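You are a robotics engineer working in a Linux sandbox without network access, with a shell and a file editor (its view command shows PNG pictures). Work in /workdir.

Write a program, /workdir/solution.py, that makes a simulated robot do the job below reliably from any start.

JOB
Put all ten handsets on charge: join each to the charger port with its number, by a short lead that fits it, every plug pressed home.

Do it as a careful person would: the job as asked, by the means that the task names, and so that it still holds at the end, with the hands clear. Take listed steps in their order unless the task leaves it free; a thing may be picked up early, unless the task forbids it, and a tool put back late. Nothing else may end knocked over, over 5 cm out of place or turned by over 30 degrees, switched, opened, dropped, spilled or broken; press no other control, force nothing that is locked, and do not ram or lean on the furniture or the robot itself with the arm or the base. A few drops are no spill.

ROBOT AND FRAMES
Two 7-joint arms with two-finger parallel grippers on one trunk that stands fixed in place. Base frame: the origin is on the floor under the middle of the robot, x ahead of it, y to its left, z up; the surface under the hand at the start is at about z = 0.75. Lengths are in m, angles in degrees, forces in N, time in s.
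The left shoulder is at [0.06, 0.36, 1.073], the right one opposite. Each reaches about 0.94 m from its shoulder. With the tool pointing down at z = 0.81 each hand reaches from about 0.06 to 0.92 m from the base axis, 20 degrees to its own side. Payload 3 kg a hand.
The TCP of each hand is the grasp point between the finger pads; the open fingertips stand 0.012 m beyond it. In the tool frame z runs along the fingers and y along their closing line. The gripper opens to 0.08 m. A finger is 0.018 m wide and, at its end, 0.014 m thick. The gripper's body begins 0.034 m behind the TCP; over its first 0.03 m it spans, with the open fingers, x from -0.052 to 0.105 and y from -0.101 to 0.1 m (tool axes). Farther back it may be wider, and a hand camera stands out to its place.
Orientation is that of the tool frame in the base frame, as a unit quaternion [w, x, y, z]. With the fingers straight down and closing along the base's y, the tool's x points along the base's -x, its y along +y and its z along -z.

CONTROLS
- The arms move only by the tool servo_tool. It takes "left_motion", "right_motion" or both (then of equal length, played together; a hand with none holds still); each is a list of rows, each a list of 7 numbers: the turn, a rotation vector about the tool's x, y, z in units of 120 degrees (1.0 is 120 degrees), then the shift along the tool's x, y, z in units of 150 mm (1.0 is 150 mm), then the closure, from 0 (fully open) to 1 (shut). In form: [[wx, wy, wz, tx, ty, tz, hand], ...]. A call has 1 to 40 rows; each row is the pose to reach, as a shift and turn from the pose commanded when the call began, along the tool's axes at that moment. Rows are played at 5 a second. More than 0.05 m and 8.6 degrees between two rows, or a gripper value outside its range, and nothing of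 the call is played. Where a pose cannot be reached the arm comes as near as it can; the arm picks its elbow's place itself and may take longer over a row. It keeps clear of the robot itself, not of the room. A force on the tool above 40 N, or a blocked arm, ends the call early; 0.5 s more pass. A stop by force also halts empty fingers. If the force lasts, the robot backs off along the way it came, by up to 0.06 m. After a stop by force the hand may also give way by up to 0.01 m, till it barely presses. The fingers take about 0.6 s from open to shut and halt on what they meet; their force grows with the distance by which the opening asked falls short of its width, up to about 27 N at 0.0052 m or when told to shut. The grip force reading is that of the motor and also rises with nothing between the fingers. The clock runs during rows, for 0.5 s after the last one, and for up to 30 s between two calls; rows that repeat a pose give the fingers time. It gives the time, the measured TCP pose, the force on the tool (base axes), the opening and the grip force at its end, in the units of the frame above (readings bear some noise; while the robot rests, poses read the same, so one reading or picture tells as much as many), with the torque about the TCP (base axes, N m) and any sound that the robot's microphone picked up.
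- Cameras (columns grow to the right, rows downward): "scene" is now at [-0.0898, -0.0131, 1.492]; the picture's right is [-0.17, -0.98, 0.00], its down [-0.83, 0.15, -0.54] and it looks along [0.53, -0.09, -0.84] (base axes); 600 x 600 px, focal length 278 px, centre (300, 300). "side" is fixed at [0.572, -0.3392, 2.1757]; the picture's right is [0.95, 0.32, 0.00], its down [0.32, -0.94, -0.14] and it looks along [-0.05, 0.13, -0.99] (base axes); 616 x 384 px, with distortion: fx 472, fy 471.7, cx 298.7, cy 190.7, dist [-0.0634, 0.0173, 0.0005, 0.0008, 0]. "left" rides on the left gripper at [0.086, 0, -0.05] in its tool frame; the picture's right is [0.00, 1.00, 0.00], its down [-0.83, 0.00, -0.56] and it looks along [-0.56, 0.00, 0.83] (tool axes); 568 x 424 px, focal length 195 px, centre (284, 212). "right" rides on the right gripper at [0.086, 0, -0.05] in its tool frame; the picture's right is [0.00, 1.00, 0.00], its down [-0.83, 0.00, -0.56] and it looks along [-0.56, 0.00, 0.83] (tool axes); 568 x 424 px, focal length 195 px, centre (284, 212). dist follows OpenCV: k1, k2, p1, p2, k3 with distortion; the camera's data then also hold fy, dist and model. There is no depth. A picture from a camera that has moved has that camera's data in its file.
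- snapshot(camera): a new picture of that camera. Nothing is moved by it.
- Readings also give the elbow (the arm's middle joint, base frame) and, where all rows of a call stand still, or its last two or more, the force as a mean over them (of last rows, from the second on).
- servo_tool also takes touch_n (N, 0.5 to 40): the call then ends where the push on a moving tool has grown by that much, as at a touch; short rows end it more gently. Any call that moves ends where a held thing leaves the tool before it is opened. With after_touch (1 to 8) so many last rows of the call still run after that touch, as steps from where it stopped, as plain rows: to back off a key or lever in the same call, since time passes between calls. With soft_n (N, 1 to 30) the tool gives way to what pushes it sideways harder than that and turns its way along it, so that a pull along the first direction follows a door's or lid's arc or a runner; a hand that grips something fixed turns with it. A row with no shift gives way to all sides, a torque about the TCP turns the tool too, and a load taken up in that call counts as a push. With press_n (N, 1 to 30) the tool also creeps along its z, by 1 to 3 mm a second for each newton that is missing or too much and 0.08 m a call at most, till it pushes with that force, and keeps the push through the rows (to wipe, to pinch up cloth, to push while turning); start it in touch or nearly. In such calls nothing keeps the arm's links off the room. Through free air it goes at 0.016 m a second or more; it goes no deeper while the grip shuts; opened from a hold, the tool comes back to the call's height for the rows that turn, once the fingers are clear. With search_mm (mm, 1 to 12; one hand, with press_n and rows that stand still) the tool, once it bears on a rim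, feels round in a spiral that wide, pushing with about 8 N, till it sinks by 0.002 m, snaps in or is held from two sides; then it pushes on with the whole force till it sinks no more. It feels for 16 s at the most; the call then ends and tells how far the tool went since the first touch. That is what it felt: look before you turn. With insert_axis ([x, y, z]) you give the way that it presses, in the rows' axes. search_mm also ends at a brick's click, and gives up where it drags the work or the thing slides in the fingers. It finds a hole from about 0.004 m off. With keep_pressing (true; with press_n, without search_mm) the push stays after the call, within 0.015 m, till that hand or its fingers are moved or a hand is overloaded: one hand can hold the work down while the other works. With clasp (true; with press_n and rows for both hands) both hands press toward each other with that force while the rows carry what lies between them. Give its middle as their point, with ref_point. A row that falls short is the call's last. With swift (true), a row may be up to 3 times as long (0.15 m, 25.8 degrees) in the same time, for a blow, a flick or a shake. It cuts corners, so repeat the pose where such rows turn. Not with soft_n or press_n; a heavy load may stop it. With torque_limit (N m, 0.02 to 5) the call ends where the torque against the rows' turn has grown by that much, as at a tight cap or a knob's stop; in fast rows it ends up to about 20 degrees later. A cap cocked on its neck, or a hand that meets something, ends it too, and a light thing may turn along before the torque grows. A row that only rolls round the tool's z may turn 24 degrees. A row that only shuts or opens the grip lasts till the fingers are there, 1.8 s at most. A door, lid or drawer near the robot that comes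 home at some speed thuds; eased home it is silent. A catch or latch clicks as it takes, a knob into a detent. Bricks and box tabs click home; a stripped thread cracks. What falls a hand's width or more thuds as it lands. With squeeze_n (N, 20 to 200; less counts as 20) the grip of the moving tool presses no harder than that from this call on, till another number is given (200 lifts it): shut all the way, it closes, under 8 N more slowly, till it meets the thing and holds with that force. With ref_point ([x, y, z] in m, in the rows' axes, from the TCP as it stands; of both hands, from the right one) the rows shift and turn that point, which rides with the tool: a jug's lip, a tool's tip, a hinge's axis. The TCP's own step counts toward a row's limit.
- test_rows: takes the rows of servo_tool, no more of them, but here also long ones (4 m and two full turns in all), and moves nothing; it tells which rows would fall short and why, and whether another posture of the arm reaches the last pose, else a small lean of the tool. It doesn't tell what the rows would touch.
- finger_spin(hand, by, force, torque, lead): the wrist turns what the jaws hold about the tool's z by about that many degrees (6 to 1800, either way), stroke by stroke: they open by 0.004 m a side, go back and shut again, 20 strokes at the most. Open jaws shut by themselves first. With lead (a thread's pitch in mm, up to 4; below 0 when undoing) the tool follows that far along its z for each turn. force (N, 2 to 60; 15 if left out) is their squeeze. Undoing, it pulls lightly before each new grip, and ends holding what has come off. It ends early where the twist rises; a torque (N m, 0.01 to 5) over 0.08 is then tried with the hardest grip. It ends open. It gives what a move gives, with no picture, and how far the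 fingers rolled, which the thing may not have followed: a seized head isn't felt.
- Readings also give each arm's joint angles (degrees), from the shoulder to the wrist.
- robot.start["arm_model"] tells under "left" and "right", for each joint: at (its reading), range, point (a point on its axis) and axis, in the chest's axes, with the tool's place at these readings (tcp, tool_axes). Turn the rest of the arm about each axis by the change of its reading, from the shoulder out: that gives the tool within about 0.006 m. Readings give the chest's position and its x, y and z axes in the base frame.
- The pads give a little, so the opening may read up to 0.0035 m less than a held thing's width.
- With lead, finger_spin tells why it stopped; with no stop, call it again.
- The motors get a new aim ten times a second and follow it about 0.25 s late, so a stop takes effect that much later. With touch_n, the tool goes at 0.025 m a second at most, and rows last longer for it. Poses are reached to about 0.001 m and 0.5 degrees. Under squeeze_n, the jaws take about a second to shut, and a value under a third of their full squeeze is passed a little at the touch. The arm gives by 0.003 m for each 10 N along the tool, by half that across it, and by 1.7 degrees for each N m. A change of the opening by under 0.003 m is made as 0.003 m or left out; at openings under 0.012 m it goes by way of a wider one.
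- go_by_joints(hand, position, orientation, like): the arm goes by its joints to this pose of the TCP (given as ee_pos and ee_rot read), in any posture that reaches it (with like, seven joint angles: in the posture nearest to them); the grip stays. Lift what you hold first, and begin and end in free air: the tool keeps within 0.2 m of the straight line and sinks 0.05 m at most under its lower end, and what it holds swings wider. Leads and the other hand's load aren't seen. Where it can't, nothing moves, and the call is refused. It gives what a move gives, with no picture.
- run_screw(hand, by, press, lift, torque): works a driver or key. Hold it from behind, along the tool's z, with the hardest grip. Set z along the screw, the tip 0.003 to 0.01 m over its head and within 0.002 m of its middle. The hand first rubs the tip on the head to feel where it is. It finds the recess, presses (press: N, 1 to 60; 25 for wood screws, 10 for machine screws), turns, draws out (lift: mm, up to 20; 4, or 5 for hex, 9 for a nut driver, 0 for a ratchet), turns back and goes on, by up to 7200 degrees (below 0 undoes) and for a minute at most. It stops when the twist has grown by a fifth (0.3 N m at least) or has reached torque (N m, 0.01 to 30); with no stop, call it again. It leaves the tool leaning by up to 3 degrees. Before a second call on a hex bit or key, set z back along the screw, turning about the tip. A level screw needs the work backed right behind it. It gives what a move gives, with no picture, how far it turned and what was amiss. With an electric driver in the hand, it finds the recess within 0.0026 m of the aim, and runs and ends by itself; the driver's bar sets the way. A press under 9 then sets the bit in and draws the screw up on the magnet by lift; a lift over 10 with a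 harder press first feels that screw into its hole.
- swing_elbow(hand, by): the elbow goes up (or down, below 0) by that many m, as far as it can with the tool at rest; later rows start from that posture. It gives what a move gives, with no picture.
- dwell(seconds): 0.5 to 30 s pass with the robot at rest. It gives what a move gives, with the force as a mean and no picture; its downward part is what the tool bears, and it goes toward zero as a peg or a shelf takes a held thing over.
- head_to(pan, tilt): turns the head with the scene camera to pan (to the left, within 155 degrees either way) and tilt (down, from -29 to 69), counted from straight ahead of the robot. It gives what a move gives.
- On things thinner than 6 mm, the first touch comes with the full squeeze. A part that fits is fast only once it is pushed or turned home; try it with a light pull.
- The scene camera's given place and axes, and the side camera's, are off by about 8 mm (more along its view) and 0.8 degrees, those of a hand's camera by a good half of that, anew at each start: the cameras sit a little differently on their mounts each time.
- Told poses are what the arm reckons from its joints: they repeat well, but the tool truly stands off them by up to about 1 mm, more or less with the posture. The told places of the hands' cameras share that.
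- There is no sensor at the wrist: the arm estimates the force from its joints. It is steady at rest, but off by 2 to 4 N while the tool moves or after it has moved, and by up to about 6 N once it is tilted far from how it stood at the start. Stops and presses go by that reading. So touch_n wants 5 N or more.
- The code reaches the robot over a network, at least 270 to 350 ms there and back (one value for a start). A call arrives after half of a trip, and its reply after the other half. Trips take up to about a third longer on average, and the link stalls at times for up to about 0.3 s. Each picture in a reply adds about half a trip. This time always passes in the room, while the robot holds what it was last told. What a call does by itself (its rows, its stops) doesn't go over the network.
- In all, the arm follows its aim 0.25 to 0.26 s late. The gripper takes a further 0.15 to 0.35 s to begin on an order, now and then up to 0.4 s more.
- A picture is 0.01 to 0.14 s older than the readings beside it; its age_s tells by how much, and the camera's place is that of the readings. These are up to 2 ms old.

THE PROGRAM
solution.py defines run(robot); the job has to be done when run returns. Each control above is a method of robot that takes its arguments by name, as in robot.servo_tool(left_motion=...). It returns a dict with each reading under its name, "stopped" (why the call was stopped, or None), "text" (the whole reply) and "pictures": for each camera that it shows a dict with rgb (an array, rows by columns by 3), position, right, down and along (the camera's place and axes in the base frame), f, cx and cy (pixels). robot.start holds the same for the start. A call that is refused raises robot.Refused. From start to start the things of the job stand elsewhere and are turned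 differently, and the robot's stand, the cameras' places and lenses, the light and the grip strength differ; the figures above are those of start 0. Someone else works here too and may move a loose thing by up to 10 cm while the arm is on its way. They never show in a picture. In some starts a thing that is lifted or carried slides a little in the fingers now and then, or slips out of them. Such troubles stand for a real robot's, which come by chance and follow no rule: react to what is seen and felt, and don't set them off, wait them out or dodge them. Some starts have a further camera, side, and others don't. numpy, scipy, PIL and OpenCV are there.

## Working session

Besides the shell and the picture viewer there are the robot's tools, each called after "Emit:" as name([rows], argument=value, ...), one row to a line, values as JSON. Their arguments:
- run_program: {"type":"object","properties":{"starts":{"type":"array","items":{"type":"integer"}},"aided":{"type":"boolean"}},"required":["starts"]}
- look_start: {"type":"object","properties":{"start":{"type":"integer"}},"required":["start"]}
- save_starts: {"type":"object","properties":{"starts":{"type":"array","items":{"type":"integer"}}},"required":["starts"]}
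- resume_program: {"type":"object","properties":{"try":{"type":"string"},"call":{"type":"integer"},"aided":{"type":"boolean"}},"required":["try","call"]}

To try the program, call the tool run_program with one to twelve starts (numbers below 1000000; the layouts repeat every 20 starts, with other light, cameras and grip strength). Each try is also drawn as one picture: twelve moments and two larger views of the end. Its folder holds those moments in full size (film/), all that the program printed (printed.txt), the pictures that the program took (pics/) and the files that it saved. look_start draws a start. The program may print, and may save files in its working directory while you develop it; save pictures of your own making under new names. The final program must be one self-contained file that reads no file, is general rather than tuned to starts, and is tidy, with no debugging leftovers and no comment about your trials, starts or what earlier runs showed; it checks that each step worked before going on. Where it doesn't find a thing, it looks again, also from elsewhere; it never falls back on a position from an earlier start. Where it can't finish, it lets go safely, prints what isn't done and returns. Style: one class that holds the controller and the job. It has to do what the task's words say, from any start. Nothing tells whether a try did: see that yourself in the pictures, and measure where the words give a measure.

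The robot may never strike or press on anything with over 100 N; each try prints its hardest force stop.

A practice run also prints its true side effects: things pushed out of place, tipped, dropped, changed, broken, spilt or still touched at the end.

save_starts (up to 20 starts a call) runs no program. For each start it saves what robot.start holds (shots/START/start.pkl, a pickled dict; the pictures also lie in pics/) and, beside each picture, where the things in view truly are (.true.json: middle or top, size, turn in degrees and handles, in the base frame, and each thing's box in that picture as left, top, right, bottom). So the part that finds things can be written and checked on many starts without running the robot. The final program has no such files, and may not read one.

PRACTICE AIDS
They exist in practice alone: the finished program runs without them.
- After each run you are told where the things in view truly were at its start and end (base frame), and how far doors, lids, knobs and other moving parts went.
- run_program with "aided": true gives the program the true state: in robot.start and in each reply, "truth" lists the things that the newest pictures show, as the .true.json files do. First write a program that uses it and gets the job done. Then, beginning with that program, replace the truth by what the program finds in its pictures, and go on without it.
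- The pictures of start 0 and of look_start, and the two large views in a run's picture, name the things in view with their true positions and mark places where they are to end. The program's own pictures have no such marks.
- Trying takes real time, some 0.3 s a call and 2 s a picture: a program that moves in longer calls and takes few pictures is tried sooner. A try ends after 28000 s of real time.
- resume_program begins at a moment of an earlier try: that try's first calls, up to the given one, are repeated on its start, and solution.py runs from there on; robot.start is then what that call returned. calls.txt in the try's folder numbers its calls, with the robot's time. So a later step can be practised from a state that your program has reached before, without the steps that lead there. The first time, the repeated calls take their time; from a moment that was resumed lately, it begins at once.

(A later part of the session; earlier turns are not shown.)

```bash
cd /workdir; cat src/d_ctl.py
```

```text
class Setback(Exception):
    """A step didn't work; the job may try it again."""


class ChargingJob:
    """The controller of both arms, and the job that they do."""

    def __init__(self, robot):
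        self.robot = robot
        self.state = dict(robot.start)
        chest = np.array(self.state['chest position'])
        self.arms = {hand: arm_chain(self.state['arm_model'][hand], chest, SIDE[hand]) for hand in HANDS}
        self.opening = {hand: OPEN for hand in HANDS}
        self.held = {hand: None for hand in HANDS}
        self.mount = {hand: np.zeros(6) for hand in HANDS}      # each camera's true place, less the told one
        self.origin, self.yaw = np.zeros(3), 0.0                # of the station's frame
        self.slots = []
        self.snaps = 0                                          # how many were heard so far
        self.loose = {}                                         # plugs by the zone that they were last seen in
        self.changed = set(ZONES)                               # zones that want a new look
        self.tried = []                                         # (plug, pose) of grips that came to nothing

    # ------------------------------------------------------------ controller

    def call(self, control, **arguments):
        reply = getattr(self.robot, control)(**arguments)
        self.state.update(reply)
        self.snaps += sum('snap' in line for line in reply['text'].splitlines() if line.startswith('heard'))
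        return reply

    def pose(self, hand):
        w, x, y, z = self.state[hand + '_ee_rot']
        return np.array(self.state[hand + '_ee_pos'], float), Rotation.from_quat([x, y, z, w]).as_matrix()

    def width(self, hand):
        return self.state[hand + '_gripper_width']

    def row(self, hand, p, R):
        p0, R0 = self.pose(hand)
        spin = np.degrees(Rotation.from_matrix(R0.T @ R).as_rotvec()) / 120
        return [float(v) for v in (*spin, *(R0.T @ (p - p0) / 0.15), 1 - self.opening[hand] / OPEN)]

    def trace(self, hand, way):
        """One pose for each row along straight lines through the poses of way."""
        poses = [self.pose(hand)]
        for p, R, *slow in way:
            p0, R0 = poses[-1]
            spin = Rotation.from_matrix(R0.T @ R).as_rotvec()
            count = int(max(np.linalg.norm(p - p0) / min([0.047, *slow]), angle_between(R0, R) / 8.3)) + 1
            poses += [(p0 + (p - p0) * i / count, R0 @ Rotation.from_rotvec(spin * i / count).as_matrix())
                      for i in range(1, count + 1)]
        return poses[1:]

    def move(self, ways, strict=True, **guard):
        """Move each hand through its poses (p, R), or (p, R, length of a row) for a slower stretch."""
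        traces = {hand: self.trace(hand, way) for hand, way in ways.items()}
        length = max(map(len, traces.values()))
        traces = {hand: poses + poses[-1:] * (length - len(poses)) for hand, poses in traces.items()}
        while length:
            count = min(length, 40)
            for hand, poses in traces.items():
                beyond = [angle_between(self.pose(hand)[1], R) > 160 for _, R in poses[:count]]
                count = max(1, beyond.index(True)) if any(beyond) else count
            self.play({hand: poses[:count] for hand, poses in traces.items()}, **guard)
            for hand, poses in traces.items():
                if not self.stands_at(hand, poses[count - 1]):
                    self.play({hand: self.trace(hand, [(*poses[count - 1], 0.03)])[:40]}, **guard)
                if not self.stands_at(hand, poses[count - 1]):
                    if strict:
                        raise Setback(f'the {hand} hand fell short of its aim')
                    return
            traces, length = {hand: poses[count:] for hand, poses in traces.items()}, length - count

    def play(self, traces, **guard):
        reply = self.call('servo_tool', **guard, **{hand + '_motion': [self.row(hand, *pose) for pose in poses]
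                                                    for hand, poses in traces.items()})
        if reply['stopped']:
            raise Setback(reply['stopped'])

    def stands_at(self, hand, pose):
        p, R = self.pose(hand)
        return np.linalg.norm(p - pose[0]) < 0.02 and angle_between(R, pose[1]) < 6

    def grip(self, hand, opening):
        self.opening[hand] = opening
        self.move({hand: [self.pose(hand)]})
        return self.width(hand)

    def within_reach(self, hand, pose):
        """The pose, or the nearest one that the arm can take toward the middle of its reach."""
        outward = (pose[0] - self.arms[hand].points[0]) * [1, 1, 0]
        poses = ((pose[0] + (0.5 * unit(outward) - outward) * share, pose[1]) for share in np.arange(0, 0.7, 0.05))
        return next((near for near in poses if self.strain(hand, near) < 0.6), pose)

    def above(self, hand, pose):
        """The poses that lead up from this one to where the hand is over everything, with room to turn."""
        top = pose if pose[0][2] > HIGH - 0.01 else self.within_reach(hand, at_height(pose, HIGH))
        u, v, z = self.local(top[0])
        poses = [pose, top, (self.place(min(u, BACK - 0.14), max(v, RIGHT + 0.14), z), pose[1])]
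        return [pose] + [now for before, now in zip(poses, poses[1:]) if np.linalg.norm(now[0] - before[0]) > 0.01]

    def swing_to(self, hand, pose):
        """Go to a pose through free air by the joints, which also brings the elbow up."""
        found = posture(self.arms[hand], pose)
        x, y, z, w = Rotation.from_matrix(pose[1]).as_quat().tolist()
        try:
            reply = self.call('go_by_joints', hand=hand, position=pose[0].tolist(), orientation=[w, x, y, z],
                              **({'like': found[0].tolist()} if found else {}))
            if reply['stopped']:
                raise Setback(reply['stopped'])
        except self.robot.Refused:
            self.move({hand: route(self.arms[hand], self.pose(hand), [], pose)})

    def park(self, hand):
        pose = np.array([0.36, SIDE[hand] * 0.4, 1.4]), tool(SIDE[hand] * 130)
        if np.linalg.norm(self.pose(hand)[0] - pose[0]) > 0.03:
            rise = self.above(hand, self.pose(hand))[1:]
            if rise:
                self.move({hand: rise}, strict=False)
            self.swing_to(hand, pose)

    def raise_elbow(self, hand):
        """Long turns of the wrist let the elbow sag aside; on the next way down or up it would swing right round."""
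        found = posture(self.arms[hand], self.pose(hand))
        if found and found[0][1] < 20 and abs(self.state[hand + '_joint angles'][2] - found[0][2]) > 20:
            self.swing_to(hand, self.pose(hand))

    def travel(self, hand, pose):
        """Bring an empty hand to a pose: up, over everything, and down."""
        self.park(OTHER[hand])
        rise, descent = self.above(hand, self.pose(hand)), self.above(hand, pose)[::-1]
        self.move({hand: rise[1:] + route(self.arms[hand], rise[-1], [], descent[0])})
        self.raise_elbow(hand)
        if descent[1:]:
            self.move({hand: descent[1:]})

    def look(self, hand):
        picture = self.call('snapshot', camera=hand)['pictures'][hand]
        told = np.array(picture['position']), np.column_stack([picture['right'], picture['down'], picture['along']])
        view = remounted(Thing(rgb=picture['rgb'], f=picture['f'], c=np.array([picture['cx'], picture['cy']]) - 0.5,
                               told=told, hand=hand, tool=self.pose(hand)), self.mount[hand])
        p, R = view.tool
        fingertips = project(view, p + R @ [0.011, 0, 0.013])[1]
        view.clear = np.zeros(view.rgb.shape[:2], np.uint8)
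        view.clear[2:int(fingertips) - 2, 2:-2] = 1
        return view

    # ------------------------------------------------------------ the station

    def place(self, u, v, z):
        """A point of the station's frame, in the base frame."""
        return self.origin + heading(self.yaw) * u + heading(self.yaw + 90) * v + Z * z

    def local(self, points):
        return (points - self.origin) @ np.column_stack([heading(self.yaw), heading(self.yaw + 90), Z])

    def sight_pads(self):
        """Where each camera sees its own finger pads, held up before the wall."""
        sightings = {}
        for x, z, lean in ((0.36, 1.33, 0), (0.4, 1.4, 20), (0.33, 1.25, -15)):
            hands = [hand for hand in HANDS if hand not in sightings]
            if hands:
                poses = {hand: (np.array([x, SIDE[hand] * 0.36, z]), tool(180, lean)) for hand in hands}
                self.move({hand: route(self.arms[hand], self.pose(hand), [], poses[hand]) for hand in hands})
            for hand in hands:
                view = self.look(hand)
                pixels = find_pads(view.rgb)
                if pixels is not None:
                    sightings[hand] = view, pixels
        return list(sightings.values())

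    def calibrate(self, pads, ports):
        """Fit the cameras' mounts and the station's frame to the sightings of pads and ports."""
        def misses(x):
            mounts = dict(zip(HANDS, x[3:].reshape(2, 6)))
            row = np.c_[placed(x[None, :3], port_row())[0], np.full(COUNT, PORT_Z)]
            parts = [mount / MOUNT_SPREAD for mount in mounts.values()]
            parts += [(project(remounted(view, mounts[view.hand]), view.tool[0] + PADS_AT @ view.tool[1].T) - pixels) / 0.4
                      for view, pixels in pads]
            parts += [(project(remounted(view, mounts[view.hand]), row[indices]) - pixels) / 0.5
                      for view, indices, pixels in ports]
            return np.concatenate([part.ravel() for part in parts])

        x = np.r_[self.origin[:2], self.yaw, self.mount['left'], self.mount['right']]
        x = least_squares(misses, x, loss='soft_l1', x_scale=np.r_[0.01, 0.01, 1, MOUNT_SPREAD, MOUNT_SPREAD]).x
        self.origin, self.yaw, self.mount = np.r_[x[:2], 0], x[2], dict(zip(HANDS, x[3:].reshape(2, 6)))

    def locate_charger(self):
        for eye in ((0.42, -0.12, 1.15), (0.4, -0.03, 1.18), (0.44, -0.22, 1.2)):
            self.move({'right': route(self.arms['right'], self.pose('right'), [], camera_pose(eye, 180, -20))})
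            rough = find_charger(self.look('right'))
            if rough is not None:
                self.origin, self.yaw = np.r_[rough[:2], 0], rough[2]
                return
        raise Setback('the charger was not found')

    def survey(self):
        """Find the station, its ports and the handsets' sockets, and true up the cameras on the way."""
        pads = self.sight_pads()
        self.calibrate(pads, [])
        self.locate_charger()
        views, ports = [], []
        for hand in ('right', 'left'):
            side = SIDE[hand]
            for v, yaw in ((-0.11, 180), (0, 180), (0, 110), (0.12, 180)):
                pose = self.within_reach(hand, camera_pose(self.place(0.03, side * v, 1.025), side * yaw, -15))
                if views and views[-1].hand == hand:
                    self.move({hand: [pose]}, strict=False)
                else:
                    self.travel(hand, pose)
                view = self.look(hand)
                near = [(i, p) for i, p in find_ports(view, np.r_[self.origin[:2], self.yaw]) if abs(p - view.p)[1] < 0.16]
                if len(near) > 3:
                    ports.append((view, [i for i, _ in near], project(view, [p for _, p in near])))
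                views.append(view)
        if len({i for _, indices, _ in ports for i in indices}) < COUNT:
            raise Setback('not all ports were found')
        self.calibrate(pads, ports)
        views = [remounted(view, self.mount[view.hand]) for view in views]
        self.slots = [self.find_slot(views, index, v) for index, (_, v) in enumerate(port_row())]

    def find_slot(self, views, index, v):
        """A port, the socket of the handset with its number, and the colour of the lead that fits that socket."""
        about, options = self.place(SOCKET_BACK, v, 0), []
        for colour in COLOURS:
            holes = [best_hole(hole_plan(view, about - 0.02, about + 0.02, SOCKET_Z[colour], colour), about, 0.005)
                     for view in views if abs(view.p - about)[1] < 0.11]
            holes = [(point, score) for point, score in holes if score > 0.2]
            if holes:
                options.append((sum(score for _, score in holes), colour, np.median([p for p, _ in holes], 0)))
        if not options:
            raise Setback(f'the socket of handset {index + 1} was not found')
        _, colour, socket = max(options, key=lambda option: option[0])
        return Thing(number=index + 1, v=v, port=self.place(0, v, PORT_Z), socket=socket, colour=colour, ends_in=0)
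```

```bash
cd /workdir; sed -n 1,300p src/e_job.py
```

```text
    # ------------------------------------------------------------ finding and taking plugs

    def plugs_in(self, view, low, high, shapes):
        """The plugs that a view shows on the bench between two corners (u, v)."""
        corners = np.array([self.place(u, v, 0) for u in (low[0], high[0]) for v in (low[1], high[1])])
        plan = plan_view(view, corners.min(0), corners.max(0), TABLE + 0.004, 0.001)
        points = self.local(plan.points.reshape(-1, 3))
        bench = (points[:, 0] > FRONT) & (points[:, 0] < BACK - 0.006) & (points[:, 1] > RIGHT + 0.006) & (points[:, 1] < LEFT)
        bench &= ~hidden(self.local(view.p), points, np.vstack([STATION, STANDING_PLUGS]))
        plan.seen &= bench.reshape(plan.seen.shape)
        if plan.seen.mean() < 0.05:
            return []
        mark_leads(plan)
        return [plug for plug in find_plugs(plan, shapes) if plug.score > (0.66 if plug.on_edge else 0.6)]

    def scan(self, zone, search=0):
        """Look at a zone of the bench; each further search looks from somewhere else."""
        hand, (u, v, z), lean, low, high = ZONES[zone]
        eye = self.place(u + (0, 0.03, -0.02)[search], v + (0, -0.06, 0.06)[search], z)
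        self.opening[hand] = PINCH
        self.travel(hand, self.within_reach(hand, camera_pose(eye, 180, lean)))
        self.loose[zone] = self.plugs_in(self.look(hand), low, high, shapes_of(COLOURS))
        self.changed.discard(zone)
        return self.loose[zone]

    def disturb(self, point):
        """Note that leads near this point may have been moved."""
        spot = self.local(point)[:2]
        self.changed |= {zone for zone, (*_, low, high) in ZONES.items()
                         if (spot > np.array(low) - 0.06).all() and (spot < np.array(high) + 0.06).all()}

    def look_closely(self, hand, plug, grip):
        """Bring the hand over a grip and find its plug anew from there, if that shows from there."""
        self.tried.append((plug, None))
        self.opening[hand] = PINCH
        self.travel(hand, raised(grip.pose, 0.075))
        view, spot = self.look(hand), self.local(plug.middle)[:2]
        plugs = self.plugs_in(view, spot - 0.16, spot + 0.16, shapes_of([plug.colour]))
        plugs = [p for p in plugs if np.linalg.norm(p.middle - plug.middle) < 0.015]
        ends = plug.middle + np.outer([-0.03, 0.025], heading(plug.yaw))
        if not plugs and sample(view.clear, project(view, ends)).all():
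            raise Setback('the plug is not where it was seen')
        return plugs[0] if plugs else plug

    def strain(self, hand, pose):
        """0 for a pose that the arm takes with ease, more near a joint's end, infinite out of reach."""
        found = posture(self.arms[hand], pose)
        if found is None or gap(self.local(found[1][3:6]), WALLS) < 0.075:
            return np.inf
        q, limits = found[0], self.arms[hand].limits
        spare = np.minimum(q - limits[:, 0], limits[:, 1] - q) - [0, 0, 0, 5, 0, 0, 0]
        spare = min(spare.min(), q[3] - 22)
        return np.inf if spare < 3 else max(0, 12 - spare) / 10

    def crowding(self, pose, opening=PINCH):
        """0 where a hand has room, more near the station or a finished lead, infinite where it would strike."""
        p, R = pose
        body, fingers = (self.local(p + points @ R.T) for points in (HAND_POINTS, finger_points(opening)))
        fixed = np.vstack([STATION, WALLS])
        room = gap(body, fixed)
        if body[:, 2].min() < TABLE + 0.01 or room < 0.005 or gap(fingers, fixed) < 0.003:
            return np.inf
        done = [slot for slot in self.slots if slot.ends_in]
        plugs = [[[-0.01, slot.v - 0.006, 0], [0.01, slot.v + 0.006, 0.82]] for slot in done]
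        plugs += [[[0.068, slot.v - 0.006, 0], [0.086, slot.v + 0.006, slot.socket[2] + 0.035]] for slot in done]
        loops = [[[-0.012, slot.v - 0.03, 0], [0.09, slot.v + 0.03, 0.98]] for slot in done if slot.ends_in == 2]
        if gap(body, np.reshape(plugs, (-1, 2, 3))) < 0.003:
            return np.inf
        return max(0, 0.018 - room) / 0.006 + max(0, 0.025 - gap(body, np.reshape(loops, (-1, 2, 3)))) / 0.02

    def trouble(self, hand, pose, top, opening=PINCH):
        """How awkward it is to bring a hand straight down to pose from the height top; infinite where it can't."""
        cost = self.crowding(pose, opening)
        return cost + (cost < np.inf and max(self.strain(hand, at_height(pose, z)) for z in (pose[0][2], 0.87, top)))

    def misses(self, plug):
        return sum(np.linalg.norm(plug.middle - other.middle) < 0.015 for other, _ in self.tried)

    def misgiving(self, plug, grip):
        """The cost of what lies under the fingers, and of having tried this grip before."""
        p, R = grip.pose
        return clutter(plug.plan, grip) + 3 * sum(np.linalg.norm(p - pose[0]) < 0.008 and angle_between(R, pose[1]) < 7
                                                  for _, pose in self.tried if pose)

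    def plan_pick(self, hand, plug, top):
        """The cost of the grip that a plug can be passed on from (the front of its body, camera ahead), and that grip."""
        options = []
        for skew in (0, -12, 12, -24, 24):
            grip = pinch_at(plug.face + heading(plug.yaw + skew) * GRIP_AHEAD, plug.yaw, PLUGS[plug.kind][1] / 2, skew=skew)
            options.append((abs(skew) / 12 + self.misgiving(plug, grip) + self.trouble(hand, grip.pose, top), grip))
        return min(options, key=lambda option: option[0])

    def plan_pinch(self, hands, plug, toward=0, length=1.0, near=None):
        """The cheapest of all grips on a plug or on this length of its cable, to lay it down pointing toward the
        left (1) or right (-1): (cost, hand, grip). Only upright fingers hold a cable."""
        skews = [0, -20, 20, -40, 40]
        options = [(3 * (plug.kind != 'wide') + (skew / 28) ** 2 + abs(lean) / 25,
                    pinch_at(plug.middle, plug.yaw, PLUGS[plug.kind][1] / 2, side, skew, lean))
                   for side, skew, lean in grid([0, 180], skews + [-52, 52, -62, 62], [0, -12, 10, 18, -28])]
        options += [(3 * (1 + (plug.kind != 'wide')) + 0.05 * i + (skew / 28) ** 2 + abs(lean) / 5,
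                     pinch_at(np.r_[plug.cable[i, :2], 0], plug.cable[i, 2] + 180, 0.0035, side, skew, lean))
                    for i in range(3, min(len(plug.cable) - 2, int(length / CABLE_STEP)), 2)
                    for side, skew, lean in grid([0, 180], skews + [-55, 55, -69, 69], [0, -10, 10])]
        if near:
            options = [(cost + angle_between(near.pose[1], grip.pose[1]) / 45, grip) for cost, grip in options]
        best = np.inf, None, None
        for cost, grip in sorted(options, key=lambda option: option[0]):
            if cost >= best[0]:
                break
            cost += self.misgiving(plug, grip)
            for hand in hands:
                # Each wrist lays a lead down best with its camera toward its own side.
                total = cost + 1.5 * (SIDE[hand] * toward * heading(grip.side)[0] < 0)
                total += 0.3 * (SIDE[hand] * self.local(grip.pose[0])[1] < 0)
                if total < best[0]:
                    total += self.trouble(hand, grip.pose, CARRY, grip.opening)
                    best = min(best, (total, hand, grip), key=lambda option: option[0])
        return best

    def pinch(self, hand, plug, grip):
        """Lower the hand to a grip on the bench, and shut it."""
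        pose = grip.pose
        self.tried[-1] = plug, pose
        self.opening[hand] = grip.opening
        self.move({hand: route(self.arms[hand], self.pose(hand), [], raised(pose, 0.075)) + [(*raised(pose, 0.02), 0.025)]})
        self.move({hand: [(*raised(pose, 0.003), 0.004), (*pose, 0.002)]}, touch_n=14)
        if np.linalg.norm(self.pose(hand)[0] - pose[0]) > 0.004:
            raise Setback('the fingers did not get down to the bench')
        if self.grip(hand, 0) < 0.0004:
            raise Setback('the fingers shut on nothing')

    def grasp(self, plug, toward, length=1.0):
        """Take hold of a plug or its cable in any way; gives the hand and its grip."""
        cost, hand, grip = self.plan_pinch(HANDS, plug, toward, length)
        if grip:
            seen = self.look_closely(hand, plug, grip)
            new_cost, _, new_grip = self.plan_pinch([hand], seen, toward, length, grip)
            if new_cost < cost + 3 or np.linalg.norm(seen.middle - plug.middle) > 0.004:
                plug, grip = seen, new_grip
        if grip is None:
            raise Setback('the lead cannot be reached as it lies')
        self.pinch(hand, plug, grip)
        return hand, grip

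    def pick(self, hand, plug, top):
        """Take a plug by the front of its body, ready to be passed on; False where a close look shows no room."""
        kind = plug.kind
        plug = self.look_closely(hand, plug, self.plan_pick(hand, plug, top)[1])
        cost, grip = self.plan_pick(hand, plug, top)
        if cost > 8:
            return False
        self.pinch(hand, plug, grip)
        (p, R), width = self.pose(hand), self.width(hand)
        height = PLUGS[kind][2 if by_edges(kind, width) else 1]
        face = np.array([R[:, 0] @ (plug.face - p), 0, p[2] - TABLE - height / 2])
        self.held[hand] = Thing(kind=kind, face=face, along=X, width=width)
        askew = kind == 'wide' and abs(width - PLUGS[kind][2 if plug.on_edge else 1]) > 0.002
        if askew or not holds(kind, width):
            raise Setback('the plug does not lie squarely in the fingers')
        return True

    def check_hold(self, hand):
        if abs(self.width(hand) - self.held[hand].width) > 0.0015:
            raise Setback('the plug has slipped')

    # ------------------------------------------------------------ carrying leads

    def drawing_way(self, hand, length, slope):
        """The way that draws a lead out from among others, as far as the arm can follow it: away from the station's
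        side, forward, and along its front. Lifted on the spot, a lead takes along those that lie across it."""
        p, R = self.pose(hand)
        u, v, z = self.local(p)
        lane = np.sign(v) * np.clip(abs(v), 0.31, 0.38)
        corners = [(u, lane), (STRIP, lane)] if u > 0.03 or u > -0.06 and abs(v) > 0.22 else [(STRIP, 0.8 * v)]
        corners = np.array([(u, v), *corners, (STRIP, -np.sign(v))])
        gone = np.r_[0, np.cumsum(np.linalg.norm(np.diff(corners, axis=0), axis=1))]
        poses = [(self.place(*(np.interp(s, gone, column) for column in corners.T), min(z + 0.035 + slope * s, CARRY)), R)
                 for s in np.arange(0, length, 0.03)]
        return [(*poses[0], 0.015), *takewhile(lambda pose: self.strain(hand, pose) < 0.8, poses[1:])]

    def carry_to_front(self, hand, pose, plug=None):
        """Lift a lead, drawing it out by the plug as that lay, and bring it round the station to a pose in front."""
        arm = self.arms[hand]
        u, v, _ = self.local(self.pose(hand)[0])
        draw = plug and (u > -0.06 or heading(plug.yaw - self.yaw)[1] * v < 0)
        way = self.drawing_way(hand, 0.28 if draw else 0.01, 0.9)
        u, v, _ = self.local(way[-1][0])
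        start, via = at_height(way[-1], CARRY), []
        if u > -0.06:
            aside = max(np.sign(v) * max(abs(v), 0.29), RIGHT + 0.14)
            start, via = (self.place(min(u, BACK - 0.14), aside, CARRY), start[1]), [self.place(STRIP, aside, CARRY)]
        way.append((*at_height(way[-1], max(way[-1][0][2], 0.99)), 0.035))
        for p, R in [start, *route(arm, start, via, pose, 0.035)]:
            # The arm folds up too tightly unless it passes high before its own shoulder.
            arch = min(0.41 - np.linalg.norm((p - arm.points[0])[:2]), np.linalg.norm(p - pose[0]))
            way.append((p + Z * np.clip(arch, 0, 0.08), R, 0.04))
        self.move({hand: way})
        self.raise_elbow(hand)

    def plan_laying(self, hand, grip, spots, lying, rise, picker=None):
        """Where a hand begins and ends laying a lead down: at the cheapest of the spots (cost, point, heading) that
        is clear of the points lying there and that the picker can get at, from so far over and beside it."""
        options = [(cost + max(0, 0.06 - distances(point[None], lying)[0]) / 0.01 + abs(lean - grip.lean) / 30,
                    point, yaw, lean) for cost, point, yaw in spots for lean in sorted({0, grip.lean})]
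        best = np.inf, None, None
        for cost, point, yaw, lean in sorted(options, key=lambda option: option[0]):
            if cost >= best[0]:
                break
            end = raised(pinch_pose(point, yaw + grip.side, lean), 0.002 + 0.02 * abs(np.radians(lean - grip.lean)))
            start = min(((end[0] + rise, tool(yaw + grip.side + turn, lean)) for turn in (0, -25, 25)),
                        key=lambda pose: self.strain(hand, pose))
            cost += self.trouble(hand, end, 0.8) + self.strain(hand, start)
            cost += min(3, self.strain(hand, (end[0] + rise / 2, end[1])))
            if picker:
                cost += min(8, self.trouble(picker, pinch_pose(point + heading(yaw) * 0.02, yaw, 0), CARRY))
            best = min(best, (cost, start, end), key=lambda option: option[0])
        if best[1] is None:
            raise Setback('there is no place to lay the lead')
        return best[1:]

    def lay_down(self, hand, end):
        self.move({hand: route(self.arms[hand], self.pose(hand), [], raised(end, 0.02), 0.03)})
        with suppress(Setback):     # the lead may meet the bench early
            self.move({hand: [(*end, 0.005)]}, touch_n=14)
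        self.grip(hand, self.width(hand) + 0.013)

    def fetch(self, plug, picker):
        """Bring a lead to the front of the station and lay it along the charger, the wide plug toward the picker's
        side. A lead that can only be had by its cable is just drawn some way along the bench."""
        wide = plug.kind == 'wide'
        toward = SIDE[picker] if wide else -np.sign(self.local(plug.middle)[1])
        hand, grip = self.grasp(plug, toward)
        self.disturb(plug.middle)
        if self.width(hand) < 0.0045:
            self.move({hand: self.drawing_way(hand, 0.19, 0)}, strict=False)
            self.grip(hand, 0.016)
            point = self.pose(hand)[0]
        else:
            spots = [(abs(turn) / 50 + abs(v - toward * (0.05 if wide else 0.15)) / 0.3,
                      self.place(-0.125, v, 0), self.yaw + toward * (95 + turn))
                     for v, turn in grid(np.arange(-0.17, 0.3, 0.025), [0, 20, -25]) if v - toward * 0.3 < LEFT]
            others = [course(other) for plugs in self.loose.values() for other in plugs]
            others = [points for points in others if (distances(points, course(plug)) < 0.005).sum() < 5]
            rise = self.place(0.025, -toward * 0.2, CARRY - 0.045 - TABLE) - self.origin
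            start, end = self.plan_laying(hand, grip, spots, np.vstack([np.zeros((0, 3)), *others]), rise, wide and picker)
            self.carry_to_front(hand, start, plug)
            self.lay_down(hand, end)
            point = self.place(STRIP, 0.1, 0) if wide else end[0] - heading(self.yaw + 90) * toward * 0.25
        self.disturb(self.pose(hand)[0])
        self.scan(min(ZONES, key=lambda zone: np.linalg.norm((self.local(point) - ZONES[zone][1])[:2])))

    def take_lead(self, hand, colour):
        """End with the wide plug of a lead of this colour in the hand; gives the plug as it lay.
        On edge, the two plugs of a lead look much alike, so such a plug is first laid down anew."""
        for fetches in range(8):
            plug = self.choose_plug(colour, -SIDE[hand])
            ready = plug.kind == 'wide' and (fetches > 1 or not plug.on_edge)
            if ready and self.plan_pick(hand, plug, CARRY)[0] < 3 + 0.5 * fetches and self.pick(hand, plug, CARRY):
                self.disturb(plug.middle)
                return plug
            self.fetch(plug, hand)
        raise Setback('no lead could be laid ready')

    def choose_plug(self, colour, side):
        """A plug of this colour that a hand can get at, from a fresh look. Leads before the charger come first,
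        then those on this side of it, then the others, each from the front to the back."""
        def rank(plug):
            u, v, _ = self.local(course(plug)).T
            unready = plug.kind != 'wide' or plug.on_edge
            before = ((u < -0.02) & (abs(v) < 0.17)).any()
            place = u[1] - 0.6 + 0.2 * unready if before else u[1] + 0.4 * (side * v[1] < 0) + 0.8 * unready
            small_ones = sum(other.kind != 'wide' for other, _ in self.tried)
            return place + 0.3 * max(0, self.misses(plug) - 1) + 0.9 * small_ones * (plug.kind != 'wide')

        for search in range(3):
            for _ in range(len(ZONES) + 1):
                seen = [(rank(plug), zone, plug) for zone, plugs in self.loose.items() for plug in plugs
                        if plug.colour == colour]
                seen += [(-1 if zone == 'front' else ZONES[zone][3][0] + 0.4 * (side * ZONES[zone][1][1] < 0), zone, None)
                         for zone in self.changed if zone == 'front' or zone not in self.loose]
                for _, zone, plug in sorted(seen, key=lambda entry: entry[0]):
                    if zone in self.changed:
                        self.scan(zone, search)
                        break
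                    if self.plan_pinch(HANDS, plug)[0] < 15 + 5 * search:
                        return plug
                else:
                    break
            self.loose, self.changed = {}, set(ZONES)
        raise Setback(f'no loose {colour} lead was found')

    # ------------------------------------------------------------ plugging in

    def plan_meeting(self, giver, options):
        """The giver's pose for the cheapest of the options (cost, place, heading and downward slope of its plug)."""
        held, taker, best = self.held[giver], OTHER[giver], (np.inf, None)
        for cost, point, yaw, slope in sorted(options, key=lambda option: option[0]):
            if cost >= best[0]:
                break
```

```bash
cd /workdir; sed -n 300,570p src/e_job.py; cat src/z_run.py
```

```text
                break
            R = tool(yaw, slope)
            pose = point - R @ held.face, R
            approach = taking_way(pose, held)
            for hand, near in ((taker, approach[-1][:2]), (taker, approach[0]), (giver, pose)):
                cost += self.crowding(near) + 3 * self.strain(hand, near) if cost < best[0] else 0
            best = min(best, (cost, pose), key=lambda option: option[0])
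        if best[1] is None:
            raise Setback('the hands have no room to meet')
        return best[1]

    def hand_over(self, giver):
        """Pass the plug to the other hand, whose fingers then lie along it."""
        taker, held = OTHER[giver], self.held[giver]
        self.check_hold(giver)
        waiting, *approach, last = taking_way(self.pose(giver), held)
        self.opening[taker] = PINCH
        self.swing_to(taker, self.within_reach(taker, at_height(waiting, max(waiting[0][2], HIGH))))
        self.move({taker: [waiting, *approach]})
        self.move({taker: [last]}, touch_n=10)
        self.check_hold(giver)
        width = self.grip(taker, 0)
        if not holds(held.kind, width) or held.kind == 'wide' and by_edges('wide', width):
            raise Setback('the plug was not taken over')
        (p, R), (q, S) = self.pose(giver), self.pose(taker)
        self.held[taker] = Thing(kind=held.kind, face=S.T @ (p + R @ held.face - q) * [1, 0, 1],
                                 along=unit(S.T @ R[:, 0] * [1, 0, 1]), width=width)
        self.held[giver], self.tried = None, []
        self.grip(giver, PINCH)
        away = p + R @ [0.025, 0, -0.06], R
        self.move({giver: [(p + R @ [0.015, 0, -0.01], R, 0.015), away, raised(away, 0.08)]}, strict=False)
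        self.check_hold(taker)
        self.park(giver)

    def press(self, hand, poses, **how):
        """Press the held plug straight down through these poses; gives how far a search let it sink."""
        reply = self.call('servo_tool', **{hand + '_motion': [self.row(hand, *pose) for pose in poses]},
                          insert_axis=(-self.pose(hand)[1][2]).tolist(), **how)
        if not reply['stopped']:        # the hand's aim still lies below it, by as much as the arm gave
            self.move({hand: [raised(self.pose(hand), 0.0004 * self.state[hand + '_force'][2])]})
        went = re.search(r'first touch.*\[.*,(.*)\]', reply['text'])
        return -float(went.group(1)) if went else 0.0

    def press_home(self, hand, hole, yaw):
        """Feel the held plug into the hole under it and press it till it snaps, rocking it where it jams on the way.
        Each further attempt allows for another way in which it may have slipped or twisted in the fingers."""
        held, snaps = self.held[hand], self.snaps
        tip = PLUGS[held.kind][3]
        for slip, twist in ATTEMPTS[held.kind]:
            self.check_hold(hand)
            seated = upright(held, hole, self.yaw + yaw + twist, slip)
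            self.move({hand: [(*raised(seated, tip + 0.005), 0.006)]})
            sunk = self.press(hand, [self.pose(hand)] * 10, press_n=20, search_mm=5)
            p, R = self.pose(hand)
            if self.snaps == snaps and sunk > 0.0015 and p[2] > seated[0][2] - 0.007:
                leans = np.r_[0, 0, 6 * np.sin(np.linspace(0, 2 * np.pi, 13))]
                self.press(hand, [turned((p, R), p + R @ held.face, R[:, 1], lean) for lean in leans], press_n=22)
            if self.snaps > snaps:
                return
            self.move({hand: [(*at_height(self.pose(hand), seated[0][2] + tip + 0.012), 0.005)]})
        raise Setback('the plug did not go home')

    def let_go(self, hand, back):
        """Open the fingers round a seated plug, draw them back from its cable by so much, and lift them away."""
        self.held[hand] = None
        self.grip(hand, 0.026)
        p, R = self.pose(hand)
        p = p - R[:, 0] * back
        clear = min([(p - R[:, 2] * 0.14, R), (p + Z * 0.14, R)], key=lambda pose: self.strain(hand, pose) > 0.6)
        self.move({hand: [(p - R[:, 2] * 0.003, R, 0.01), (p - R[:, 2] * 0.04, R, 0.012), (*clear, 0.03)]}, strict=False)

    def trailing_way(self, hand, slot, held, u=-0.09):
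        """The poses by which a hand trails its lead along the bench, from u, and brings the wide plug over a port."""
        way = [min((upright(held, self.place(du, slot.v + dv, z), self.yaw + 180, slip) for slip in (0, -10, -20)),
                   key=lambda pose: self.strain(hand, pose))
               for du, dv, z in ((u, 0.16, 1.03), (u / 2 - 0.02, 0.085, 0.925), (-0.04, 0.01, 0.82))]
        return way + [upright(held, slot.port + Z * 0.02, self.yaw + 180)]

    def taker(self, slot):
        """The hand that brings a wide plug to this slot's port: the left one, unless that is a strain on it."""
        def effort(hand):
            way = [min(3, self.strain(hand, pose)) for pose in self.trailing_way(hand, slot, wide_hold())]
            return 2 * self.strain(hand, upright(wide_hold(), slot.port, self.yaw + 180)) + np.mean(way)

        return min(HANDS, key=lambda hand: effort(hand) + 0.3 * (hand == 'right'))

    def seat_wide(self, hand, slot, u=-0.09):
        """Trail the held lead along the bench, from u, and press its wide plug into the port."""
        start, *trail, over = self.trailing_way(hand, slot, self.held[hand], u)
        self.move({hand: route(self.arms[hand], self.pose(hand), [], start, 0.03)})
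        self.raise_elbow(hand)
        self.move({hand: [(*pose, 0.025) for pose in trail] + [(*over, 0.015)]})
        self.press_home(hand, slot.port, 180)
        slot.ends_in = 1
        self.let_go(hand, 0)

    def plug_in_wide(self, slot):
        giver = OTHER[self.taker(slot)]
        plug, side = self.take_lead(giver, slot.colour), SIDE[giver]
        options = [(abs(u + 0.1) / 0.03 + abs(y) / 0.05, self.place(u, 0, CARRY - 0.03) * [1, 0, 1] + Y * side * y,
                    side * 90, 45) for u, y in grid([-0.125, -0.1, -0.075], [0.06, 0.03, 0, -0.03])]
        self.carry_to_front(giver, self.plan_meeting(giver, options), plug)
        self.hand_over(giver)
        self.seat_wide(OTHER[giver], slot)

    def lay_anew(self, slot, u):
        """Pull the wide plug out again and put it back, so that the lead's free end comes to lie elsewhere.
        It takes a deep grip, or the pull draws the plug out of the fingers."""
        hand, held = self.taker(slot), wide_hold(0.005)
        p, R = upright(held, slot.port, self.yaw + 180)
        self.opening[hand] = 0.026
        self.travel(hand, self.within_reach(hand, (p - R[:, 2] * 0.12, R)))
        self.move({hand: [(p - R[:, 2] * 0.045, R, 0.025), (p, R, 0.005)]}, touch_n=14)
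        held.width = self.grip(hand, 0)
        if not holds('wide', held.width) or by_edges('wide', held.width):
            slot.ends_in = int(held.width > 0.0004)
            self.let_go(hand, 0)
            raise Setback('the wide plug was not caught')
        slot.ends_in, self.held[hand], self.tried = 0, held, []
        start, middle, *_ = self.trailing_way(hand, slot, held, u)
        self.move({hand: [(p + Z * 0.025, R, 0.004), (*middle, 0.02), (*raised(start, 0.06), 0.03)]})
        self.seat_wide(hand, slot, u)

    def lay_out(self, slot, plug):
        """Move the free end of a lead in its port to a clear spot where it can be picked up."""
        marked = plug.plan.points[::3, ::3][plug.plan.marks[::3, ::3, 2] > 0.7]
        lying = marked[distances(marked, course(plug)) > 0.012]
        spots = [(abs(u + 0.115) / 0.05 + abs(v - 0.12) / 0.08 + abs(yaw - 105) / 50, self.place(u, slot.v + v, 0), self.yaw + yaw)
                 for u, v, yaw in grid([-0.15, -0.125, -0.1, -0.075], [0.04, 0.08, 0.12, 0.16], [85, 105, 130])
                 if np.hypot(u, v) < 0.185]
        hand, grip = self.grasp(plug, 1, 0.04)
        start, end = self.plan_laying(hand, grip, spots, lying, Z * 0.05, 'left')
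        lifted = raised(self.pose(hand), 0.05)
        self.move({hand: [(*lifted, 0.015)] + route(self.arms[hand], lifted, [], start, 0.025)})
        self.lay_down(hand, end)

    def find_free_end(self, slot):
        """The small plug of the lead in this slot's port, or None. Other leads may lie about there."""
        def doubt(plug):
            known = any(np.linalg.norm(plug.middle - p.middle) < 0.006 for plugs in self.loose.values() for p in plugs)
            loose = any((distances(course(plug), course(p)) < 0.004).sum() > 10 for p in seen if p.kind == 'wide')
            inward = (plug.face - slot.port) @ heading(plug.yaw) < 0
            return distances(slot.port[None], course(plug))[0] + 0.1 * inward + 0.15 * known + 0.3 * loose

        shapes = [(slot.colour, False, slot.colour), (slot.colour, True, slot.colour), ('wide', False, slot.colour)]
        for u, v in ((-0.12, 0.1), (-0.12, -0.03), (-0.1, 0.2)):
            self.opening['left'] = PINCH
            self.travel('left', self.within_reach('left', camera_pose(self.place(u, slot.v + v, 1.03), 180, -20)))
            seen = self.plugs_in(self.look('left'), (FRONT, slot.v - 0.25), (0.05, slot.v + 0.3), shapes)
            ends = [p for p in seen if p.kind != 'wide' and np.linalg.norm(p.face - slot.port) < 0.29 and doubt(p) < 0.25]
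            if ends:
                return min(ends, key=lambda plug: doubt(plug) - 0.3 * plug.score)
        return None

    def take_free_end(self, slot):
        for u in (None, None, -0.115, None, -0.065, None):
            plug = self.find_free_end(slot)
            if plug and self.plan_pick('left', plug, 0.9)[0] + 3 * self.misses(plug) < 6 and self.pick('left', plug, 0.9):
                return
            if plug and u is None and self.plan_pinch(HANDS, plug, 1, 0.04)[0] < 18:
                self.lay_out(slot, plug)
            else:
                self.lay_anew(slot, u or -0.09)
        raise Setback('the free end does not come to lie within reach')

    def meetings_near(self, slot):
        """Where a lead that is held by its port may change hands, with slack and its cable in line."""
        options = []
        for u, v, z, yaw, slope in grid([-0.12, -0.09, -0.06], [0.07, 0.1], [0.88, 0.91, 0.94], [90, 105, 120, 135], [45, 60]):
            span = np.linalg.norm([u, v, z - PORT_Z - 0.032] - tool(yaw, slope)[:, 0] * 0.032)
            askew = abs(np.degrees(np.arctan2(v, u)) - yaw)
            if span < 0.185:
                options.append((span / 0.03 + askew / 40 + slope / 30, self.place(u, slot.v + v, z), self.yaw + yaw, slope))
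        return options

    def plug_in_small(self, slot):
        self.take_free_end(slot)
        start = raised(self.pose('left'), 0.04)
        meeting = self.plan_meeting('left', self.meetings_near(slot))
        self.move({'left': [(*start, 0.015)] + route(self.arms['left'], start, [], meeting, 0.03)})
        self.hand_over('left')
        arm, held = self.arms['right'], self.held['right']
        yaw = 270 if slot.colour == 'white' and by_edges('white', held.width) else 180
        over = upright(held, self.place(-0.02, slot.v + 0.03, 0.945), self.yaw + max(yaw, 240))
        end = upright(held, np.r_[slot.socket[:2], 0.935], self.yaw + yaw)
        self.move({'right': route(arm, self.pose('right'), [], over, 0.03) + route(arm, over, [], end, 0.03)})
        self.press_home('right', slot.socket, yaw)
        slot.ends_in = 2
        self.let_go('right', 0.016)

    # ------------------------------------------------------------ the job

    def set_down(self, hand, slot):
        """Lay what the hand holds on the bench in front of the charger. A plug that points along the fingers is let
        go aslant, with the cable hanging from the lower side: it could catch on a finger otherwise."""
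        arm, held, side = self.arms[hand], self.held[hand], SIDE[hand]
        passed_on = held and held.along[2] > 0.5
        toward = 1 if slot.ends_in else -side if passed_on else side
        point = self.place(-0.125, slot.v + 0.12, 0) if slot.ends_in else self.place(STRIP, 0, 0) * X + Y * toward * 0.05
        ends = ([(point + Z * 0.82, tool(side * yaw, lean)) for lean in (45, 30, 15) for yaw in (90, 65)] if passed_on
                else [raised(pinch_pose(point, side * yaw, 0), 0.004) for yaw in (100, 130)])
        end = min(ends, key=lambda pose: self.strain(hand, pose))
        top = raised(end, 0.05) if slot.ends_in else at_height((end[0] - Y * toward * 0.18, end[1]), CARRY - 0.02)
        if passed_on or slot.ends_in:
            start = raised(self.pose(hand), 0.03)
            u, v, z = self.local(start[0])
            via = [self.place(-0.07, v + 0.04, max(z, 0.9))] if u > -0.04 else []
            self.move({hand: [(*start, 0.01)] + route(arm, start, via, top, 0.025)}, strict=False)
        else:
            self.carry_to_front(hand, top)
        self.lay_down(hand, end)
        self.grip(hand, OPEN if passed_on else PINCH)

    def recover(self, slot):
        """After a setback: put down what is held, and take both hands out of the way."""
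        for hand in sorted(HANDS, key=lambda hand: self.held[hand] is not None):
            with suppress(Setback):
                if self.opening[hand] == 0 and self.width(hand) > 0.001 and self.pose(hand)[0][2] > TABLE + 0.03:
                    if self.held[hand] or not self.held[OTHER[hand]]:
                        self.set_down(hand, slot)
            self.held[hand] = None
            with suppress(Setback):
                self.grip(hand, max(self.opening[hand], 0.026))
                p, R = self.pose(hand)
                if p[2] < 1.3:
                    self.move({hand: [(p - R[:, 2] * 0.09, R, 0.02)]}, strict=False)
            with suppress(Setback):
                self.park(hand)
        self.changed = set(ZONES)

    def order(self):
        """From the right, but each handset after the lower ones near it: its plug would be in the hand's way."""
        waiting, order = self.slots[::-1], []
        while waiting:
            order.append(next(slot for slot in waiting if not any(
                abs(other.number - slot.number) <= 2 and other.socket[2] < slot.socket[2] - 0.01 for other in waiting)))
            waiting = [slot for slot in waiting if slot is not order[-1]]
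        return order

    def connect(self, slot):
        for _ in range(6):
            try:
                if slot.ends_in == 0:
                    self.plug_in_wide(slot)
                if slot.ends_in == 1:
                    self.plug_in_small(slot)
                return
            except Setback as setback:
                print(f'handset {slot.number}: {setback}')
                self.recover(slot)

    def work(self):
        for _ in range(3):
            try:
                self.survey()
                break
            except Setback as setback:
                print(f'survey: {setback}')
        for _ in range(2):
            for slot in self.order():
                if slot.ends_in < 2:
                    self.connect(slot)
        for hand in HANDS:
            with suppress(Setback):
                self.park(hand)
        done = [slot.number for slot in self.slots if slot.ends_in == 2]
        missing = [number for number in range(1, COUNT + 1) if number not in done]
        print(f'Not on charge: handsets {missing}.' if missing else 'All handsets are on charge.')


def run(robot):
    ChargingJob(robot).work()
```

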